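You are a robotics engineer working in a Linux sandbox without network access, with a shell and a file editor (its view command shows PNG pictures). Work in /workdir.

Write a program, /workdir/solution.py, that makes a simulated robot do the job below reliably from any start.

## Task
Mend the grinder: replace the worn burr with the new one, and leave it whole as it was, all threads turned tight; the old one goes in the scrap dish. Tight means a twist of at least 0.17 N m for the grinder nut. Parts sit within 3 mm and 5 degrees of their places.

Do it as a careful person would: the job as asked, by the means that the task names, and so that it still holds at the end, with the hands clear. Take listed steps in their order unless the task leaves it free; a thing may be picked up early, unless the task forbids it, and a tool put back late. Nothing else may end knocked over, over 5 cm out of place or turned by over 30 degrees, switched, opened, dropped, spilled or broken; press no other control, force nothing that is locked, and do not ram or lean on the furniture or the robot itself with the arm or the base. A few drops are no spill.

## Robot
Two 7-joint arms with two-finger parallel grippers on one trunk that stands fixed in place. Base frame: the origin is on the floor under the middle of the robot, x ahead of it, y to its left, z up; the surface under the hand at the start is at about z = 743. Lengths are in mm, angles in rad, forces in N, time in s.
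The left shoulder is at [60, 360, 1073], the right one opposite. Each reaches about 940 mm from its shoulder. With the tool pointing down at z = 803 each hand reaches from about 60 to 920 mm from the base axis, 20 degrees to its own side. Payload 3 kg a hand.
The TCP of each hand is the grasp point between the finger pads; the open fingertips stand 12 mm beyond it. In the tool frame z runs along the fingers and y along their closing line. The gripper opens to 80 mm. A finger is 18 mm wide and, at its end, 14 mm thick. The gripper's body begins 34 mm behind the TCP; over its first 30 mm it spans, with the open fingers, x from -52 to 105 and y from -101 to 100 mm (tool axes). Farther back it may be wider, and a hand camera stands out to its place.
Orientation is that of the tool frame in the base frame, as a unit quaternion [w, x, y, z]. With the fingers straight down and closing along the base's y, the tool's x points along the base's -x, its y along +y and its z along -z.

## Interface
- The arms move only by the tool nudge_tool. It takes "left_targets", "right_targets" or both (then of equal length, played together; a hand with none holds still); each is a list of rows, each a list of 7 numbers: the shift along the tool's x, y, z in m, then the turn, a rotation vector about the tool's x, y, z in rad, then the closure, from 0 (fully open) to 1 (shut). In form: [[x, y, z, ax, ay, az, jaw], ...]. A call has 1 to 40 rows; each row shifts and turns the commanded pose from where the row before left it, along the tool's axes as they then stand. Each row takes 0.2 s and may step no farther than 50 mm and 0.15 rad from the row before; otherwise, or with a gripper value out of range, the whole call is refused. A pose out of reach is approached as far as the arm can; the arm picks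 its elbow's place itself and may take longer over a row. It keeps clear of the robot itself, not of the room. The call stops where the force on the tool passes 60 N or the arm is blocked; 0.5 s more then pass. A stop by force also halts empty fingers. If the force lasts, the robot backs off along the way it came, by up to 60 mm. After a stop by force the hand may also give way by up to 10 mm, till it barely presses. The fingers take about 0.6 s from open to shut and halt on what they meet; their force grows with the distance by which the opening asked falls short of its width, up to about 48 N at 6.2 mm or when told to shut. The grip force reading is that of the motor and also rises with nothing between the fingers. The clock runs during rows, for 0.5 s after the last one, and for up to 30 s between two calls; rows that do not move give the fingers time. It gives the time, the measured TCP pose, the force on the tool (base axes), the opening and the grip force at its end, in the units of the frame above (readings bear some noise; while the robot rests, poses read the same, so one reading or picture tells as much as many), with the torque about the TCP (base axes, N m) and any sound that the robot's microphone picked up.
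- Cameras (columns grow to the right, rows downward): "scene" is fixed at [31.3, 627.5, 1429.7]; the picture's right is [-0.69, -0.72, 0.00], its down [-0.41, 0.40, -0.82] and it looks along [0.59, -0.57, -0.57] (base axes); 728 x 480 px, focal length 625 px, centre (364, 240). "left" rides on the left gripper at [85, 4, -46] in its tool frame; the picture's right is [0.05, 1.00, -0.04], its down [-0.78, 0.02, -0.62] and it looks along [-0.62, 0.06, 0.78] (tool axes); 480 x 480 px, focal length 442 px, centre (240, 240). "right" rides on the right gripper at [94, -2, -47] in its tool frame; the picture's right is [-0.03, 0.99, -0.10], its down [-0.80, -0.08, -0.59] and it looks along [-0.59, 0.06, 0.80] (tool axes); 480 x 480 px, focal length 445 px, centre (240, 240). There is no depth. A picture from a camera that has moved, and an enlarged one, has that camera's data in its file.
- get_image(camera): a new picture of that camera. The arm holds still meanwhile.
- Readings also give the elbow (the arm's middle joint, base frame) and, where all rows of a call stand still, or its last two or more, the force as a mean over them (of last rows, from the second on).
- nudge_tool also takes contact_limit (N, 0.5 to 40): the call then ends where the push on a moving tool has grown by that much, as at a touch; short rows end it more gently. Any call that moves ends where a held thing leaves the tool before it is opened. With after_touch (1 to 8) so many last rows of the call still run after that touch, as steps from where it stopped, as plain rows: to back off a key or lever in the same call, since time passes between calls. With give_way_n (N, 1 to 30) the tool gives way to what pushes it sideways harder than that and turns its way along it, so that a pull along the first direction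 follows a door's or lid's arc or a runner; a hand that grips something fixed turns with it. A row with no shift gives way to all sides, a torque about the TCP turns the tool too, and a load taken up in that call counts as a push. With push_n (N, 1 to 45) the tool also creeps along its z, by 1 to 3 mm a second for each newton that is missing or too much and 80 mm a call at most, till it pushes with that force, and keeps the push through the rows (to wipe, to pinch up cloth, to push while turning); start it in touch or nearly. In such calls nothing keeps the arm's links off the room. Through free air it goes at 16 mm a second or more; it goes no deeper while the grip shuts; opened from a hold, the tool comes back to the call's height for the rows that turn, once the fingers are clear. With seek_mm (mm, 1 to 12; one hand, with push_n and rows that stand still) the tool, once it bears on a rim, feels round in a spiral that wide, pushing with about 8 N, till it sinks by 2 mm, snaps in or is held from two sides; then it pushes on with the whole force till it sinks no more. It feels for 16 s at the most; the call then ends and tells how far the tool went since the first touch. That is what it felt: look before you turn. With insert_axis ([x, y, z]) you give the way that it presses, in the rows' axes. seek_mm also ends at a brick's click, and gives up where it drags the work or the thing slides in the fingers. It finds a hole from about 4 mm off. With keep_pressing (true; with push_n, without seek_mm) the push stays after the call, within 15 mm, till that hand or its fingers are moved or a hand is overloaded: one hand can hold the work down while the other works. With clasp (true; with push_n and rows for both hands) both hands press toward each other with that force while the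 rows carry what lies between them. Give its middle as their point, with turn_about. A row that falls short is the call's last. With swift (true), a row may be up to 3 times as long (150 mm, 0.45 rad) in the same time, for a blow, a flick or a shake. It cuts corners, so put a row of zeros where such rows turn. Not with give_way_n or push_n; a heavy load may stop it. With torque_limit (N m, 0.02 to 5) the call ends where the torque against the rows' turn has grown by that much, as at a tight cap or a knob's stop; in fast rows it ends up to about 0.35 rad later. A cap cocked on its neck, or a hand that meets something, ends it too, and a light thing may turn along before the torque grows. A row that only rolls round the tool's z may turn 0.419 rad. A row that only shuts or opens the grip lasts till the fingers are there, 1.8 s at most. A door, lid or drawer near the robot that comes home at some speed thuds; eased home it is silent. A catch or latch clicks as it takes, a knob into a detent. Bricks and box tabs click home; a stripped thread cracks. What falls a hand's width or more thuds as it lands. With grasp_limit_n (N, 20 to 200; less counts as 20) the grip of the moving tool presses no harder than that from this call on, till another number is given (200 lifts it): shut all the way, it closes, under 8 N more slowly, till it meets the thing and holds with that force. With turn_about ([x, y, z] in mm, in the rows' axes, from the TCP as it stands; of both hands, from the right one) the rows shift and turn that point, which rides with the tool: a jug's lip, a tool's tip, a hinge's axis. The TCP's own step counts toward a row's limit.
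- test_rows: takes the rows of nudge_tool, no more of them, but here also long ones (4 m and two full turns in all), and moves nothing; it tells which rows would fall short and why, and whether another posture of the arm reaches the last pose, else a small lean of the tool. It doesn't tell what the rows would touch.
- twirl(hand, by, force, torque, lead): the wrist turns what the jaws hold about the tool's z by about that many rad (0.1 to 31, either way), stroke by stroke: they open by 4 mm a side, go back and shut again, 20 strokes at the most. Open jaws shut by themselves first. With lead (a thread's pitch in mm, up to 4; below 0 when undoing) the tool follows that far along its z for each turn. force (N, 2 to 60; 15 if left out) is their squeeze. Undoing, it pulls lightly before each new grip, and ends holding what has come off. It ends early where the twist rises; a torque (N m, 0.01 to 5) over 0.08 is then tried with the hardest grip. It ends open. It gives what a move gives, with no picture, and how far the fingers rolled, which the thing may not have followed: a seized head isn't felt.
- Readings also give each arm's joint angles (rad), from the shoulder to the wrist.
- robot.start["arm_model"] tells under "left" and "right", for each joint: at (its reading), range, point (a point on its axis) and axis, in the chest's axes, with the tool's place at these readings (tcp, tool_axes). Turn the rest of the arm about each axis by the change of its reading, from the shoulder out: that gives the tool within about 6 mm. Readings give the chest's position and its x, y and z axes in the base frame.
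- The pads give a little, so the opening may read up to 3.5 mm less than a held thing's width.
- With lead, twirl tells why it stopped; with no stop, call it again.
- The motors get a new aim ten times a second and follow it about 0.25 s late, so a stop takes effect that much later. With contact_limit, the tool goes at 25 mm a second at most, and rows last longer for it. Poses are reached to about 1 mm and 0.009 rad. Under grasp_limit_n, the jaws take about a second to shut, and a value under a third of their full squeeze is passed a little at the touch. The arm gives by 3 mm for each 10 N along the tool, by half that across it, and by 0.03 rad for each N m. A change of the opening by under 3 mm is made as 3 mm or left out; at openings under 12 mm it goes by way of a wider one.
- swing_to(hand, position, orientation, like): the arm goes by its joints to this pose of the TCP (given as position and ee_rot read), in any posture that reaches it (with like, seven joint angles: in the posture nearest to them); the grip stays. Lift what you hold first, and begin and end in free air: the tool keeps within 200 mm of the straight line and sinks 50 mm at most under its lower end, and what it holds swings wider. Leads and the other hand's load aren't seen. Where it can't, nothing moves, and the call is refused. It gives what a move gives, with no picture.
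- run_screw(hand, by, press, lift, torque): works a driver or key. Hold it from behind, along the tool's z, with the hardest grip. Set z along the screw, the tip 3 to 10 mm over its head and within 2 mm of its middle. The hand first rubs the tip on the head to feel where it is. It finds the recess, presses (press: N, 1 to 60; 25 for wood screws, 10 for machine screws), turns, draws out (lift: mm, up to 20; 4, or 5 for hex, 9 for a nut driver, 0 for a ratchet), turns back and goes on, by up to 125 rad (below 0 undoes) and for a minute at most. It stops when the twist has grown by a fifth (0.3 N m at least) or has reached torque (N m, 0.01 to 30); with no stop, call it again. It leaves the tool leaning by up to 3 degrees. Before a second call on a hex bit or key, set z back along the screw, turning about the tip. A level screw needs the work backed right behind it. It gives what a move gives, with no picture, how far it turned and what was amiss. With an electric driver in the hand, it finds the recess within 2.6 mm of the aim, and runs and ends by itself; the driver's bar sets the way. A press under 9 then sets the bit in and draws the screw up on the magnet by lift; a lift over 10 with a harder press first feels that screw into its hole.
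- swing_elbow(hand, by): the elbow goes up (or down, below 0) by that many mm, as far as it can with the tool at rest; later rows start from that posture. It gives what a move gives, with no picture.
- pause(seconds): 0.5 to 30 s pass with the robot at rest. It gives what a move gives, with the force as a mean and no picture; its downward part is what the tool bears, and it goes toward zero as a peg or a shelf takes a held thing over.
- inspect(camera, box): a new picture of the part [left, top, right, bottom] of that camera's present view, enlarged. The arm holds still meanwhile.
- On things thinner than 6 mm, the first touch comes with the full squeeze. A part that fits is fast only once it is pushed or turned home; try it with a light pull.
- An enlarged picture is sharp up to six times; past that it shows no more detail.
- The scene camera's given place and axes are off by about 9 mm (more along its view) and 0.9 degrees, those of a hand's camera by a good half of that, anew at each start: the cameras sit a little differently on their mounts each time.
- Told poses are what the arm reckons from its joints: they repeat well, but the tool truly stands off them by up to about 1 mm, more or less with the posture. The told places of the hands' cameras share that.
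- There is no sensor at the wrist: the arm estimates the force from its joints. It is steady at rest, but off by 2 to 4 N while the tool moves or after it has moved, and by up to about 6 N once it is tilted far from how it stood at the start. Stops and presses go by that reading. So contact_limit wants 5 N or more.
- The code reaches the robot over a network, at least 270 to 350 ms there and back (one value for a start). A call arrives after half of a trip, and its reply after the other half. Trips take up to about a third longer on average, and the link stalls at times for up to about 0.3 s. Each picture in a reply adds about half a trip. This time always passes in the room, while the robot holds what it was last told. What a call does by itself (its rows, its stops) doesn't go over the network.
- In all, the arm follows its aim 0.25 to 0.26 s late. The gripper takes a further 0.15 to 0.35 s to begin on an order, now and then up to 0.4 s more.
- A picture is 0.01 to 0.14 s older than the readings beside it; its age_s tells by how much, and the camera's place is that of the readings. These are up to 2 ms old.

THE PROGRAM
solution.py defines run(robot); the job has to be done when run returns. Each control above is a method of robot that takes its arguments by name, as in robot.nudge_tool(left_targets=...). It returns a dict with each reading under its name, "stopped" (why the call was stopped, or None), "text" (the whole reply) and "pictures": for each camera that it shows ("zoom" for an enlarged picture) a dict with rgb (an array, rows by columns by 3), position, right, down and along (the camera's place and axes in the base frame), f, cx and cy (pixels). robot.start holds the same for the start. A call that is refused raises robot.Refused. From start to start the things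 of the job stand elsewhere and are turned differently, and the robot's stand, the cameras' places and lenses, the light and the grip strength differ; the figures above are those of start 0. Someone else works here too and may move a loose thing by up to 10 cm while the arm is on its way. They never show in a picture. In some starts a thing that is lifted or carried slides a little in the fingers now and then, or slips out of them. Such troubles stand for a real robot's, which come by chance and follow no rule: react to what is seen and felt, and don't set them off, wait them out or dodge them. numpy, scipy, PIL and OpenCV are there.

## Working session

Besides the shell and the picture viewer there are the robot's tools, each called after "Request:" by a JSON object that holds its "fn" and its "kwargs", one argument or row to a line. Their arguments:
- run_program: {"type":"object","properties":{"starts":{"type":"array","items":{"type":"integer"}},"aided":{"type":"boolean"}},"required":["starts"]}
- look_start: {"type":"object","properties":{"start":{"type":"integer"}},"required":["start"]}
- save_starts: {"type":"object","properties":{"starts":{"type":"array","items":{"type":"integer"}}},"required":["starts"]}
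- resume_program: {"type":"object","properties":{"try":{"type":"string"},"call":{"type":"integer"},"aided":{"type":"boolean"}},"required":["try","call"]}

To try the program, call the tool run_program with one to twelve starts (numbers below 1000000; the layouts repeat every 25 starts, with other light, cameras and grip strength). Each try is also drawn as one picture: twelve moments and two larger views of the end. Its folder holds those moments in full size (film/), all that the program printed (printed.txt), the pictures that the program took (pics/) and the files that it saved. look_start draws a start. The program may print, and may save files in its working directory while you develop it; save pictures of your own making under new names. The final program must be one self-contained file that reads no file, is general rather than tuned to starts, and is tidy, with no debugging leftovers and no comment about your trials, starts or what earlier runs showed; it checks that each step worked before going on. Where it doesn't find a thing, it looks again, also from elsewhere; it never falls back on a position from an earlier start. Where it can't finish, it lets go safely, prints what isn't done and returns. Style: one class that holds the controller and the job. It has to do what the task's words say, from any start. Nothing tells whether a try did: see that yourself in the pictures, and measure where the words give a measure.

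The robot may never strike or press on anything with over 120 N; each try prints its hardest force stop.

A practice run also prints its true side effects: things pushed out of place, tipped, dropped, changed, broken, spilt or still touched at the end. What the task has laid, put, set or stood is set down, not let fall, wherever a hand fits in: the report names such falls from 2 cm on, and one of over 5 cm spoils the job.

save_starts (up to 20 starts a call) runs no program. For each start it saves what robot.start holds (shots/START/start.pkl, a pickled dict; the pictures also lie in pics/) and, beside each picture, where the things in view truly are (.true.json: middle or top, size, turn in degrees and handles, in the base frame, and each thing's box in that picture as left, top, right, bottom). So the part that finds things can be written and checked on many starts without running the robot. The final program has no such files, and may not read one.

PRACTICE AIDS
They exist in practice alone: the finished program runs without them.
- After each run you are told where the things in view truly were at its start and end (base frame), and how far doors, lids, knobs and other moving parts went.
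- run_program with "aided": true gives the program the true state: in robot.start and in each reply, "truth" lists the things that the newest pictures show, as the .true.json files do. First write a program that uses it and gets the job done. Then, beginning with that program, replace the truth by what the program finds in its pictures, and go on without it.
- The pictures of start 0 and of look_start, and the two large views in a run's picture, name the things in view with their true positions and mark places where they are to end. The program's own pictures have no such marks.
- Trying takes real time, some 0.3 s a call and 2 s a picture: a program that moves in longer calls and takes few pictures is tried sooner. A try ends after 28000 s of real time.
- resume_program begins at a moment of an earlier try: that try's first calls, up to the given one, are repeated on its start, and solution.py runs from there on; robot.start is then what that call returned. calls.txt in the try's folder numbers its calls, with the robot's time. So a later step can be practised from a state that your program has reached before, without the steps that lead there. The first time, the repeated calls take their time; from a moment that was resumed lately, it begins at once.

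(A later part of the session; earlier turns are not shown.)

```bash
cd /workdir && ls src dev data && wc -l src/* && cat src/00_head.py src/10_init.py src/20_motion.py
```

```text
data:
a0.pkl
a13.pkl
a17.pkl
a6.pkl
r023
r025
reach.pkl
reach.txt
src_v1

dev:
base.py
build.sh
cal.py
fake.py
k1.py
keep.sh
lg.py
m1.py
mont.py
off.py
p1.py
p2.py
prof.py
reach.py
show.py
sub.py
t1.py
t2.py
t3.py
tail.py
x_stick.py
x_survey.py

src:
00_head.py
10_init.py
20_motion.py
30_vision.py
40_room.py
50_finding.py
60_handling.py
70_nut.py
80_job.py
99_run.py
  166 src/00_head.py
   25 src/10_init.py
   87 src/20_motion.py
  171 src/30_vision.py
  136 src/40_room.py
  252 src/50_finding.py
  199 src/60_handling.py
  131 src/70_nut.py
  132 src/80_job.py
    3 src/99_run.py
 1302 total
"""Mend the grinder: take it apart, swap the worn burr for the new one, and put it together again.

The right hand looks and handles the parts; the left one steadies the grinder while the nut is turned.
Lengths are in mm. A pose of a hand is [x, y, z, heading, dip]: its closing line is always level,
the heading is the compass direction of its camera side, and the dip is how steeply its fingers point down.
"""
from operator import itemgetter
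from types import SimpleNamespace

import cv2
import numpy as np
from scipy import ndimage
from scipy.spatial.transform import Rotation

DEG = np.pi / 180
UP = np.array([0., 0., 1.])
RATING = itemgetter(0)
SIDE = {'left': -1, 'right': 1}
ROW_TIME = 0.2
FULL_OPENING = 80
ROUGH_TABLE_HEIGHT = 741
REST = {'left': np.array([420, 420, 1130, -np.pi, np.pi / 2]), 'right': np.array([480, -360, 1130, np.pi, np.pi / 2])}

# All parts are round. Their sections at nominal size: radius, height, and whether the corner shows as a line.
SECTIONS = {
    'foot': [(0, 0, 0), (33, 0, 1), (33, 18.8, 1), (30.8, 21, 1), (12, 21, 0), (6, 40, 0), (3.1, 42, 0),
             (3.1, 159.7, 1), (2, 160.8, 1), (0, 160.8, 0)],
    'burr': [(13.2, 0, 1), (19.5, 0, 1), (19.5, 17.2, 1), (18, 18.9, 0), (13.5, 18.9, 1)],
    'barrel': [(21, 0, 1), (28.5, 0, 1), (29.7, 1.2, 0), (29.6, 29, 0), (28.3, 37, 0), (26.3, 43, 0),
               (24.9, 49, 0), (24.1, 54, 0), (24.1, 58, 0), (26, 65, 0), (28.6, 73, 0), (29.5, 81, 0),
               (30, 93.1, 1), (27.9, 95.3, 1), (17, 95.3, 1), (15.3, 93.7, 1), (15.3, 20, 0), (21, 20, 0)],
    'head': [(3.9, 0, 1), (14, 0, 1), (14, 7, 0), (26.2, 7, 1), (27.7, 12, 0), (28.4, 17, 0), (28.8, 22, 0),
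             (28.9, 28, 0), (27.9, 31.5, 0), (26.6, 34.5, 0), (24.5, 37.3, 0), (21.6, 39.6, 0), (17, 41.2, 0),
             (12, 42, 0), (3.9, 42.3, 1)],
    'nut': [(0, 10, 0), (3.5, 10, 0), (3.5, 0, 1), (11.8, 0, 1), (11.8, 12.5, 1), (8.8, 15.3, 1), (0, 15.3, 0)],
}
# Height of each part's underside in the whole grinder, and of the grasp point over that underside.
SEAT = {'foot': 0, 'burr': 21, 'barrel': 21, 'head': 109, 'nut': 151.8}
GRASP = {'burr': 13, 'barrel': 55, 'head': 24, 'nut': 15}
# How loosely each part sits in the grinder along the three axes, compared with the others.
PLAY = {'foot': (0, 0, 0), 'burr': (1, 1, 1), 'barrel': (1, 1, 1), 'head': (1, 1, 1), 'nut': (1, 1, 4)}
# The dips at which the hand fits beside or over the shaft, and those for work on the table.
SHAFT_DIPS = {'burr': [22 * DEG], 'barrel': [10 * DEG, 22 * DEG, 34 * DEG], 'head': [90 * DEG], 'nut': [90 * DEG]}
BURR_DIPS = np.array([26, 32, 38, 44, 50]) * DEG
ALL_DIPS = np.array([6, 12, 17, 22, 27, 32, 38, 46, 60, 75, 90, 100, 110, 120]) * DEG
# Bounds on how much redder than green, and greener than blue, a part is than the table (as logarithms).
TINTS = {'barrel': (0.13, 0.9), 'head': (0.13, 0.9), 'worn burr': (0.04, 0.5), 'new burr': (-0.13, 0.13),
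         'nut': (-0.13, 0.13)}
# The share of its outline that has to lie on edges for a part to count as seen.
SEEN = 0.48
PITCH = 1.08
STROKE = 1.4
# Twists on the nut in N m: the least that counts as tight, the one aimed at, and its growth per radian.
TIGHT, FULL_TWIST, TWIST_RATE = 0.22, 0.36, 0.27
BACK_OFF = 75
SURVEY = [(700, -330), (430, -330), (430, 40), (700, 40)]
WIDER_SURVEY = [(560, 180), (560, -150), (560, -620)]
DISH_FLOOR, DISH_RIM = 4, 12

# The map of the room, seen from above: x runs down its rows and y along its columns.
CELL = 2
MAP_CORNER = np.array([100, -1000])
MAP = np.stack(np.mgrid[:550, :800], -1) * CELL + MAP_CORNER


def rotation(vector):
    return Rotation.from_rotvec(vector).as_matrix()


def unit(vectors):
    return vectors / np.maximum(np.linalg.norm(vectors, axis=-1, keepdims=True), 1e-9)


def compass(angle):
    return np.stack([np.cos(angle), np.sin(angle), np.zeros_like(angle)], -1)


def frame_around(axis):
    """Three square axes, as columns, of which the last is the given one."""
    side = unit(np.cross(np.eye(3)[np.argmin(np.abs(axis))], axis))
    return np.stack([side, np.cross(axis, side), axis], 1)


def tool_axes(heading, dip):
    c, s = np.cos(heading), np.sin(heading)
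    return np.array([[c * np.sin(dip), s, c * np.cos(dip)],
                     [s * np.sin(dip), -c, s * np.cos(dip)],
                     [np.cos(dip), 0., -np.sin(dip)]])


def pose(point, heading, dip=90 * DEG):
    return np.array([*point, heading, dip], float)


def shifted(hand_pose, shift):
    return hand_pose + np.r_[shift, 0, 0]


def backed(hand_pose, distance=BACK_OFF):
    return shifted(hand_pose, -distance * tool_axes(*hand_pose[3:])[:, 2])


def box(low, high, spacing):
    """Points all over the faces of a box."""
    points = np.stack(np.meshgrid(*[np.linspace(a, b, int((b - a) / spacing) + 2) for a, b in zip(low, high)]), -1)
    return points[((points == low) | (points == high)).any(-1)]


FINGER = np.r_[box((-9, 0, -10), (9, 14, 12), 4), box((-10, 6, -34), (10, 24, -14), 6)]
PALM = np.r_[box((-16, -101, -65), (16, 101, -35), 7), box((-28, -101, -125), (28, 101, -70), 10),
             box((-52, -17, -90), (-28, 17, -50), 7), box((25, -6, -112), (95, 6, -85), 10),
             box((-13, -13, -13), (13, 13, 13), 7) @ rotation([0, 34 * DEG, 0]) + (103, 0, -69),
             box((-48, -70, -170), (70, 70, -125), 12), box((-50, -50, -290), (50, 50, -175), 12),
             box((0, -120, -260), (130, 120, -160), 14)]


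def hand_points(hand_pose, opening):
    finger = FINGER + (0, opening / 2, 0)
    return hand_pose[:3] + np.r_[finger, finger * (1, -1, 1), PALM] @ tool_axes(*hand_pose[3:]).T


def cells(points):
    index = np.clip((points[..., :2] - MAP_CORNER) / CELL + 0.5, 0, np.array(MAP.shape[:2]) - 1).astype(int)
    return index[..., 0], index[..., 1]


def square(radius, step):
    return np.mgrid[-radius:radius + 1:step, -radius:radius + 1:step, :1].reshape(3, -1).T.astype(float)


def inset(mask):
    """How far each cell of the map lies inside a mask."""
    return CELL * np.minimum(cv2.distanceTransform(mask.astype(np.uint8), cv2.DIST_L2, 5), sum(mask.shape))


def largest(mask):
    patches, count = ndimage.label(mask)
    return patches == 1 + np.bincount(patches.ravel())[1:].argmax() if count else mask


def lathe(section):
    """What is needed to draw a round part: rings at its corners, slices of its walls, and its depth field."""
    section = np.array(section, float)
    corners = section[:, :2]
    walls = np.roll(corners, -1, 0) - corners
    normals = unit(walls[:, ::-1] * [1, -1])
    rings, slices = [], []
    for i, (radius, height, sharp) in enumerate(section):
        for angle in np.linspace(0, 2 * np.pi, int(np.ceil(2.5 * radius)), endpoint=False):
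            rings.append([radius, height, angle, sharp, *normals[i - 1], *normals[i]])
        count = int(np.ceil(np.linalg.norm(walls[i]) / 2))
        slices += [[*(corners[i] + walls[i] * (k + 0.5) / count), *normals[i]] for k in range(count)]
    rings, slices = np.array(rings), np.array(slices)
    skin = np.concatenate([compass(np.linspace(0, 2 * np.pi, int(3.5 * radius) + 2)) * radius + UP * height
                           for radius, height in slices[:, :2]])
    solid = np.zeros((int(4 * corners[:, 1].max()) + 80, 400), np.uint8)
    for side in (1, -1):
        cv2.fillPoly(solid, [np.round((corners * [side, 1] + [50, 10]) * 64).astype(np.int32)], 1, shift=4)
    field = (cv2.distanceTransform(1 - solid, cv2.DIST_L2, 5) - cv2.distanceTransform(solid, cv2.DIST_L2, 5)) / 4
    return SimpleNamespace(rings=rings, slices=slices, skin=skin, field=field[:, 200:],
                           radius=corners[:, 0].max(), height=corners[:, 1].max())


SHAPES = {kind: lathe(section) for kind, section in SECTIONS.items()}


class GrinderMender:
    """The controller and the job. LookupError means that a step missed and is worth another try;
    RuntimeError means that the job cannot go on."""

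    def __init__(self, robot):
        self.robot = robot
        self.state = robot.start
        self.opening = {hand: min(FULL_OPENING, self.state[hand + '_opening']) for hand in ('left', 'right')}
        self.aim = {hand: self.measured(hand) for hand in self.opening}
        picture = robot.start['pictures']['right']
        at, axes = self.measured('right')
        self.mount = (axes.T @ (picture['position'] - at),
                      axes.T @ np.array([picture['right'], picture['down'], picture['along']]).T)
        self.eye_at, self.eye_axes = self.mount
        self.scale = 1.
        self.table = ROUGH_TABLE_HEIGHT
        self.table_tint = np.zeros(2)
        self.top = np.ones(MAP.shape[:2], bool)
        self.ground = np.zeros(MAP.shape[:2], np.float32)
        self.things, self.dishes = {}, {}
        self.lost = {}
        self.held = None
        self.steadying = None
        self.scrapped = self.tight = False

    # ---------------------------------------------------------------- moving the hands

    def measured(self, hand):
        w, x, y, z = self.state[hand + '_ee_rot']
        return np.array(self.state[hand + '_position'], float), Rotation.from_quat([x, y, z, w]).as_matrix()

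    def from_shoulder(self, hand, point):
        """The compass direction and level distance of a point from a hand's shoulder."""
        offset = np.asarray(point)[..., :2] - self.robot.start['arm_model'][hand]['point'][0][:2]
        return np.arctan2(offset[..., 1], offset[..., 0]), np.linalg.norm(offset, axis=-1)

    def here(self, hand='right'):
        """The pose that a hand was last sent to; the heading counts how far the wrist is wound."""
        at, axes = self.aim[hand]
        joints = self.state[hand + '_joint angles']
        wound = self.from_shoulder(hand, at)[0] + SIDE[hand] * (np.pi - joints[6] - 0.8 * joints[4])
        heading = np.arctan2(axes[0, 1], -axes[1, 1])
        heading += 2 * np.pi * np.round((wound - heading) / (2 * np.pi))
        return pose(at, heading, np.arctan2(-axes[2, 2], axes[2, 0]))

    def jaw(self, hand):
        return float(1 - self.opening[hand] / FULL_OPENING)

    def rows(self, hand, path, step, turn):
        """Rows that lead a hand through the poses of a path, rounded as the robot takes them."""
        (at, axes), last, rows = self.aim[hand], self.here(hand), []
        for goal in path:
            change = goal - last
            count = int(np.ceil(max(np.linalg.norm(change[:3]) / step, np.hypot(*change[3:]) / turn, 1)))
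            for between in np.linspace(last, goal, count + 1)[1:]:
                shift = np.round(axes.T @ (between[:3] - at), 1)
                spin = Rotation.from_matrix(axes.T @ tool_axes(*between[3:])).as_rotvec()
                spin = np.round(spin / max(1, np.linalg.norm(spin) / (1.1 * turn)), 4)
                rows.append([*(shift / 1000).tolist(), *spin.tolist(), self.jaw(hand)])
                at, axes = at + axes @ shift, axes @ rotation(spin)
            last = goal
        return rows

    def nudge(self, hand, rows, **options):
        """Play rows and keep track of where they aim. Tells whether the hand was stopped."""
        self.state = self.robot.nudge_tool(**{hand + '_targets': rows}, **options)
        self.opening[hand] = FULL_OPENING * (1 - rows[-1][6])
        at, axes = self.aim[hand]
        for row in rows:
            at, axes = at + 1000 * axes @ row[:3], axes @ rotation(row[3:6])
        stopped = self.state['stopped']
        short = not stopped and 'out of reach' in self.state['text']
        self.aim[hand] = (at, axes)
        if stopped or short:
            self.aim = {each: self.measured(each) for each in self.aim}
        if self.held and hand == 'right':
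            self.check_hold()
        if short and np.linalg.norm(self.aim[hand][0] - at) + 100 * np.abs(self.aim[hand][1] - axes).max() > 4:
            raise LookupError(f'the {hand} arm fell short')
        return bool(stopped)

    def go(self, *path, hand='right', speed=200):
        """Move through free air."""
        rows = self.rows(hand, path, speed * ROW_TIME, 0.13)
        for first in range(0, len(rows), 40):
            if self.nudge(hand, rows[first:first + 40]):
                raise LookupError(f"the {hand} arm was stopped: {self.state['stopped']}")
        (at, axes), (true_at, true_axes) = self.aim[hand], self.measured(hand)
        share = 0.4 if np.linalg.norm(true_at - at) < 1.5 else 1
        self.aim[hand] = (at + share * (true_at - at),
                          axes @ rotation(share * Rotation.from_matrix(axes.T @ true_axes).as_rotvec()))

    def creep(self, *path, hand='right', limit=9, speed=25):
        """Move slowly till something is felt. Gives the distance that is left."""
        rows = self.rows(hand, path, speed * ROW_TIME, 0.05)
        for first in range(0, len(rows), 40):
            if self.nudge(hand, rows[first:first + 40], contact_limit=limit):
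                break
        return np.linalg.norm(self.measured(hand)[0] - path[-1][:3])

    def grip(self, opening, hand='right', **options):
        self.opening[hand] = min(opening, FULL_OPENING)
        self.nudge(hand, [[0.] * 6 + [self.jaw(hand)]], **options)
        return self.state[hand + '_opening']

    def in_reach(self, path, hand='right'):
        try:
            reply = self.robot.test_rows(**{hand + '_targets': self.rows(hand, path, 1000, 0.45)})
        except self.robot.Refused:
            return False
        return 'fall short' not in reply['text']
```

```bash
cd /workdir && cat src/30_vision.py src/40_room.py
```

```text
    # ---------------------------------------------------------------- seeing

    def look(self):
        return self.digest(self.robot.get_image(camera='right')['pictures']['right'])

    def digest(self, picture):
        """A view: the hand's pose, and the colours and edges that its camera shows."""
        axes = np.array([picture['right'], picture['down'], picture['along']]).T @ np.linalg.inv(self.mount[1])
        rgb = cv2.GaussianBlur(picture['rgb'].astype(np.float32), (0, 0), 0.9)
        slopes = np.array([cv2.Sobel(rgb, -1, dx, 1 - dx) / 8 for dx in (1, 0)])
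        grain = np.percentile(np.sqrt((slopes ** 2).sum((0, 3))), 30)
        slopes /= np.maximum(cv2.GaussianBlur(rgb.mean(2), (0, 0), 8) + 15, 100 * grain)[..., None]
        logs = np.log(cv2.GaussianBlur(rgb, (0, 0), 1) + 4)
        return SimpleNamespace(at=picture['position'] - axes @ self.mount[0], axes=axes, error=np.zeros(3),
                               focal=picture['f'], centre=np.array([picture['cx'], picture['cy']]) - 0.5,
                               size=np.array(rgb.shape[1::-1]), slopes=slopes, gaps=self.edge_gaps(*slopes),
                               tint=logs[..., :2] - logs[..., 1:])

    @staticmethod
    def edge_gaps(slope_x, slope_y):
        """For each of eight directions, how far each pixel is from an edge that faces that way."""
        xx, xy, yy = (slope_x ** 2).sum(2), (slope_x * slope_y).sum(2), (slope_y ** 2).sum(2)
        angle = np.arctan2(2 * xy, xx - yy) / 2
        strength = 1000 * np.sqrt(xx + yy)
        edges = cv2.Canny((strength * np.cos(angle)).astype(np.int16), (strength * np.sin(angle)).astype(np.int16),
                          22, 40, L2gradient=True) > 0
        return np.array([cv2.distanceTransform(
            (~edges | (np.abs(np.cos(angle - k * np.pi / 8)) < np.cos(21 * DEG))).astype(np.uint8), cv2.DIST_L2, 3)
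            for k in range(8)])

    def camera(self, view):
        return view.at - view.error + view.axes @ self.eye_at, view.axes @ self.eye_axes

    def project(self, view, points):
        """The pixels of points, whether they are in the picture, and their depths."""
        eye, axes = self.camera(view)
        rays = (points - eye) @ axes
        depth = np.maximum(rays[..., 2], 1e-3)
        pixels = rays[..., :2] * (view.focal / depth)[..., None] + view.centre
        return pixels, ((pixels > 2) & (pixels < view.size - 3)).all(-1), depth

    def part(self, kind, base, axis=UP):
        return SimpleNamespace(kind=kind, shape=SHAPES[kind], base=np.array(base, float), axis=np.array(axis, float))

    def middle(self, part):
        return part.base + part.axis * self.scale * part.shape.height / 2

    def distance_to(self, part, points):
        """How far points are outside a part; reliable up to 10 mm."""
        offsets = (points - part.base) / self.scale
        along = offsets @ part.axis
        out = np.sqrt(np.maximum((offsets ** 2).sum(-1) - along ** 2, 0))
        field = part.shape.field
        return field[np.clip(4 * along + 40.5, 0, field.shape[0] - 1).astype(int),
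                     np.clip(4 * out + 0.5, 0, field.shape[1] - 1).astype(int)]

    def contour(self, part, eye):
        """Points on a part's sharp corners and silhouette as seen from the eye, and directions across them."""
        frame = frame_around(part.axis)
        eye = frame.T @ (eye - part.base) / self.scale
        rings = part.shape.rings
        outward = compass(rings[:, 2])
        points = outward * rings[:, :1] + UP * rings[:, 1:2]
        sight = np.c_[outward @ eye - rings[:, 0], eye[2] - rings[:, 1]]
        before, after = (sight * rings[:, 4:6]).sum(1) > 0, (sight * rings[:, 6:8]).sum(1) > 0
        shown = np.where(rings[:, 3] > 0, before | after, before != after)
        points, across = [points[shown]], [np.cross(points - eye, np.cross(UP, outward))[shown]]
        radius, height, flat, steep = part.shape.slices[part.shape.slices[:, 2] > 0.05].T
        cosine = (radius * flat - steep * (eye[2] - height)) / (flat * np.hypot(*eye[:2]) + 1e-9)
        grazed = np.abs(cosine) < 1
        for side in (1, -1):
            outward = compass(np.arctan2(eye[1], eye[0]) + side * np.arccos(cosine[grazed]))
            points.append(outward * radius[grazed, None] + UP * height[grazed, None])
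            across.append(outward * flat[grazed, None] + UP * steep[grazed, None])
        return part.base + self.scale * np.concatenate(points) @ frame.T, np.concatenate(across) @ frame.T

    def outline(self, view, parts, screens=()):
        """The contour points that no part or screen hides, their normals in the picture, and whose they are."""
        eye, axes = self.camera(view)
        contours = [self.contour(part, eye) for part in parts]
        points, across = (np.concatenate(column) for column in zip(*contours))
        owner = np.repeat(np.arange(len(parts)), [len(contour[0]) for contour in contours])
        rays = points[:, None] + unit(eye - points)[:, None] * np.r_[1, 2:20:2, 20:190:4][:, None]
        free = np.all([self.distance_to(part, rays).min(1) > -0.45 for part in (*parts, *screens)], 0)
        return points[free], unit((across[free] @ axes)[:, :2]), owner[free]

    @staticmethod
    def nearest_edges(view, pixels, normals, reach):
        """How far along its normal each pixel is from a fitting edge, and whether there is one within reach."""
        steps = np.arange(-reach - 1, reach + 1.01, 0.5)
        probes = (pixels[:, None] + steps[:, None] * normals[:, None]).astype(np.float32)
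        slope_x, slope_y = (cv2.remap(slope, probes, None, cv2.INTER_LINEAR) for slope in view.slopes)
        x, y = normals.T[..., None, None]
        sheer = np.linalg.norm(slope_x * x + slope_y * y, axis=2)
        askew = np.linalg.norm(slope_y * x - slope_x * y, axis=2)[:, 2:-2]
        inner = sheer[:, 2:-2]
        peaks = (inner >= sheer[:, 1:-3]) & (inner > sheer[:, 3:-1]) & (inner > 0.025) & (askew < 0.45 * inner)
        merit = peaks * np.sqrt(np.minimum(inner, 0.2)) * np.exp(-0.5 * (steps[2:-2] / (0.6 * reach)) ** 2)
        rows, best = np.arange(len(pixels)), merit.argmax(1) + 2
        before, top, after = sheer[rows, best - 2], sheer[rows, best], sheer[rows, best + 2]
        fraction = np.clip(0.5 * (before - after) / np.minimum(before - 2 * top + after, -1e-6), -0.5, 0.5)
        return steps[best] + fraction, peaks.any(1)

    def agreement(self, view, parts, screens=()):
        """The share of the parts' outline that lies on edges in the picture."""
        points, normals, _ = self.outline(view, parts, screens)
        pixels, inside, depth = self.project(view, points)
        if inside.sum() < 20:
            return 0.
        reach = max(1, round(1.2 * view.focal / np.median(depth)) / 2)
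        misses, found = self.nearest_edges(view, pixels[inside], normals[inside], reach)
        return (1 - 0.3 * np.abs(misses[found]) / reach).sum() / max(inside.sum(), 0.5 * len(inside))

    def sweep(self, view, parts, shifts):
        """Try the parts at many shifts: the best match with the picture, and its shift."""
        points, normals, _ = self.outline(view, parts)
        chosen = np.linspace(0, len(points) - 1, 90).astype(int)
        facing = np.round(np.arctan2(normals[chosen, 1], normals[chosen, 0]) * 8 / np.pi).astype(int) % 8
        pixels, inside, depth = self.project(view, points[chosen] + shifts[:, None])
        x, y = np.moveaxis(np.clip(pixels + 0.5, 0, view.size - 1).astype(int), -1, 0)
        slack = 1.5 + 3 * view.focal / depth
        along, athwart = (np.maximum(0, 1 - view.gaps[way, y, x] / slack) for way in (facing, (facing + 4) % 8))
        matches = ((along - 0.4 * athwart) * inside).mean(1)
        return matches.max(), shifts[matches.argmax()]

    def fit(self, views, parts, reaches, shift=(10, 10, 0), play=(0, 0, 0), tilt=0, calibrate=False, screens=()):
        """Move the parts till their outlines lie on the edges in the views. shift (all together), play and
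        tilt (each by itself) say how far they may be off. Calibrating also frees their size and the camera."""
        spread = np.concatenate([shift, np.array([0.04, 6, 6, 6, 0.015, 0.015, 0.015]) * calibrate,
                                 *[np.r_[np.multiply(play, PLAY[part.kind]), [tilt] * 3] for part in parts]]) + 1e-7
        total = np.zeros(len(spread))
        for reach in reaches:
            units = np.r_[spread, np.full(3 * len(views), 0.15 * reach)]
            system, pull = np.eye(len(units)), -np.concatenate([total] + [view.error for view in views]) / units
            for number, view in enumerate(views):
                rates, misses = self.misfit(view, parts, reach, screens)
                rates = np.c_[rates, np.kron(np.eye(len(views))[number], rates[:, :3])] * units
                weights = 1 / (reach ** 2 + 16 * misses ** 2)
                system += rates.T * weights @ rates
                pull += rates.T @ (weights * misses)
            change, errors = np.split(np.linalg.solve(system, pull) * units, [len(spread)])
            total += change
            self.adjust(parts, change)
            for view, error in zip(views, errors.reshape(-1, 3)):
                view.error = view.error + error

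    def misfit(self, view, parts, reach, screens):
        """How fast outline points move with each unknown of a fit, and how many pixels they are off their edges."""
        points, normals, owner = self.outline(view, parts, screens)
        pixels, used, depth = self.project(view, points)
        misses = np.zeros(len(points))
        if used.any():
            misses[used], used[used.copy()] = self.nearest_edges(view, pixels[used], normals[used], reach)
        eye, axes = self.camera(view)
        rates = np.c_[view.focal * normals, -(normals * (pixels - view.centre)).sum(1)] @ axes.T / depth[:, None]
        columns = [rates, (rates * (points - parts[0].base)).sum(1, keepdims=True),
                   -rates @ view.axes, -np.cross(points - eye, rates) @ view.axes]
        for number, part in enumerate(parts):
            columns.append(np.c_[rates, np.cross(points - self.middle(part), rates)] * (owner == number)[:, None])
        return np.hstack(columns)[used], misses[used]

    def adjust(self, parts, change):
        origin = parts[0].base
        self.scale *= 1 + change[3]
        self.eye_at, self.eye_axes = self.eye_at + change[4:7], rotation(change[7:10]) @ self.eye_axes
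        for part, own in zip(parts, change[10:10 + 6 * len(parts)].reshape(-1, 6)):
            part.base = part.base + change[:3] + change[3] * (part.base - origin) + own[:3]
            middle = self.middle(part)
            part.axis = rotation(own[3:]) @ part.axis
            part.base = part.base + middle - self.middle(part)

    # ---------------------------------------------------------------- the map of the room

    def unfold(self, view, image, height=0):
        """An image laid on the map at a height over the table, and the cells that it shows past the fingers."""
        pixels, shown, _ = self.project(view, np.dstack([MAP, np.full(MAP.shape[:2], self.table + height)]))
        tips = self.project(view, view.at + np.array([[16, -36, 16], [16, 36, 16]]) @ view.axes.T)[0]
        shown &= (pixels[..., 1] < tips[:, 1].min()) | ((pixels[..., 0] > tips[0, 0]) & (pixels[..., 0] < tips[1, 0]))
        return cv2.remap(image, pixels.astype(np.float32), None, cv2.INTER_LINEAR), shown

    def map_table(self, views):
        """The table is the largest stretch without edges; the leaflets lean on the wall at its far side."""
        seen, rough = np.zeros((2, *MAP.shape[:2]), bool)
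        for view in views:
            gaps, shown = self.unfold(view, view.gaps.min(0))
            seen |= shown
            rough |= shown & (gaps < 3)
        patches = ndimage.label(rough)[0]
        rough &= np.bincount(patches.ravel())[patches] * CELL ** 2 > 400
        bare = inset(~largest(inset(seen & ~rough) > 12)) < 15
        offsets = MAP - MAP[bare].mean(0)
        normals = compass(np.arange(-55, 55.1, 0.5) * DEG)[:, :2]
        border = offsets[rough & (inset(~bare) < 4)] @ normals.T
        votes = np.array([np.histogram(column, np.arange(0, 700, 6))[0] for column in border.T])
        best, step = np.unravel_index(votes.argmax(), votes.shape)
        beyond, sideways = offsets @ normals[best] - 6 * step - 3, offsets @ (normals[best, ::-1] * (-1, 1))
        self.top = ((beyond < 5) & (beyond > np.percentile(beyond[bare], 0.5) - 6)
                    & (sideways < sideways[bare].max() + 4) & (sideways > sideways[bare].min() - 100))
        self.ground = np.clip(1.5 * beyond, 0, 290).astype(np.float32)
        self.table_tint = np.median(np.concatenate(
            [tint[shown & bare] for tint, shown in (self.unfold(view, view.tint) for view in views)]), 0)

    def spot_dishes(self, views):
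        """Note the dishes in the views: the scrap dish is red, the other one green. Names those that show whole."""
        whole = []
        seen, red, green = np.zeros((3, *MAP.shape[:2]), bool)
        for view in views:
            tint, shown = self.unfold(view, view.tint - self.table_tint.astype(np.float32), DISH_RIM)
            seen |= shown
            red |= shown & (tint[..., 0] > 0.3) & (tint[..., 1] < 0.45 * tint[..., 0])
            green |= shown & (tint[..., 0] < -0.08) & (tint[..., 1] - tint[..., 0] > 0.25)
        for name, colour in (('scrap dish', red), ('spares dish', green)):
            depth = inset(ndimage.binary_fill_holes(inset(~(colour & (inset(~self.top) < 12))) < 3))
            if depth.max() < 18:
                continue
            patches = ndimage.label(depth > 9)[0]
            patch = inset(patches != patches.flat[depth.argmax()]) < 7
            middle, sides, angle = cv2.minAreaRect(MAP[patch].astype(np.float32))
            if inset(seen)[patch].min() > 4 and 80 < min(sides) and max(sides) < 125:
                whole.append(name)
            if name in whole or name not in self.dishes:
                self.dishes[name] = SimpleNamespace(middle=np.array([*middle, self.table]),
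                                                    half=np.array(sides) / 2, angle=angle * DEG)
        return whole

    def skin(self, part):
        return part.base + self.scale * part.shape.skin @ frame_around(part.axis).T

    @staticmethod
    def depth_in(dish, points):
        """How far inside a dish's outline points lie."""
        sides = compass(dish.angle + np.array([0, 90 * DEG]))[:, :2]
        return (dish.half - np.abs((points[..., :2] - dish.middle[:2]) @ sides.T)).min(-1)

    def floor_under(self, point):
        return self.table + DISH_FLOOR * any(self.depth_in(dish, point) > 0 for dish in self.dishes.values())

    def heights(self, margin, without=(), hand='right'):
        """How high things stand over the table on each cell of the map, widened by a margin."""
        heights = self.ground.copy()
        for dish in self.dishes.values():
            depth = self.depth_in(dish, MAP)
            heights[depth > 0] = DISH_RIM
            heights[depth > 6] = DISH_FLOOR
        clouds = [self.skin(part) for name, part in self.things.items() if name not in without]
        if self.steadying is not None and hand == 'right':
            clouds.append(hand_points(self.steadying, FULL_OPENING))
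        for points in clouds:
            np.maximum.at(heights, cells(points), points[:, 2] - self.table)
        return cv2.dilate(heights, cv2.getStructuringElement(cv2.MORPH_ELLIPSE, (2 * (margin // CELL) + 1,) * 2))

    def clearance(self, points, heights):
        return (points[:, 2] - self.table - heights[cells(points)]).min()

    def route(self, stops, hand):
        """Poses, a row apart, that lead through the stops and over whatever stands in the way."""
        load = self.held if hand == 'right' else None
        heights = self.heights(16, hand=hand)
        path = [self.here(hand)]
        for stop in stops:
            change = stop - path[-1]
            count = np.ceil(max(np.linalg.norm(change[:3]) / 10, np.hypot(*change[3:]) / 0.05, 1))
            path += list(np.linspace(path[-1], stop, int(count) + 1)[1:])
        path = np.array(path)
        needed = path[:, 2].copy()
        for i, between in enumerate(path):
            points = hand_points(between, load.width if load else FULL_OPENING)
            if load:
                points = np.r_[points, self.skin(self.carried(between))[::5]]
            needed[i] += max(0, 28 - self.clearance(points, heights))
        places = np.arange(len(path))
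        lifted = path.copy()
        lifted[:, 2] = (needed - 16 * np.abs(places - places[:, None])).max(1)
        path = np.r_[path[:1], lifted, path[-1:]]
        change = np.diff(path, axis=0)
        among_things = path[1:, 2] < self.table + 130
        times = np.r_[0, np.cumsum(np.max([np.linalg.norm(change[:, :3], axis=1) / (130 if load else 190),
                                           np.hypot(change[:, 3], change[:, 4]) / 0.62,
                                           -change[:, 2] * among_things / 70], 0) + 1e-6)]
        moments = np.linspace(0, times[-1], int(times[-1] / ROW_TIME) + 2)[1:]
        return np.stack([np.interp(moments, times, column) for column in path.T], 1)

    def travel(self, goal, hand='right', then=()):
        """Go to a pose in free air, provided that the poses to be taken from there are in reach too."""
        start = self.here(hand)
        bearing, distance = self.from_shoulder(hand, goal)
        easy = np.r_[(goal[:3] - compass(bearing) * (distance - 500))[:2], max(start[2], goal[2])]
        for stops in ([goal], [pose(easy, *start[3:]), pose(easy, *goal[3:]), goal]):
            path = self.route(stops, hand)
            if self.in_reach([*path[::len(path) // 24 + 2], goal, *then], hand):
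                self.go(*path, hand=hand)
                return True
        return False

    def headings(self, point, dip, step=15):
        """The headings in which the right arm can hold its hand at a point without winding itself up."""
        low, high = (np.interp(dip, [46 * DEG, 90 * DEG], ends) for ends in ([30, 90], [325, 350]))
        return self.from_shoulder('right', point)[0] + np.arange(low, high + 1, step) * DEG

    def strain(self, hand_pose, hand='right'):
        """How awkward a pose is for the arm: wound up, stretched or cramped."""
        bearing, _ = self.from_shoulder(hand, hand_pose)
        wound = SIDE[hand] * (hand_pose[3] - bearing) / DEG - np.interp(hand_pose[4] / DEG, [35, 90], [60, 180])
        wrist = backed(hand_pose, 207)
        stretch = np.hypot(self.from_shoulder(hand, wrist)[1], wrist[2] - self.state['chest position'][2])
        return abs(wound) / 60 + max(0, (stretch - 710) / 45) ** 2 + max(0, (400 - stretch) / 45) ** 2
```

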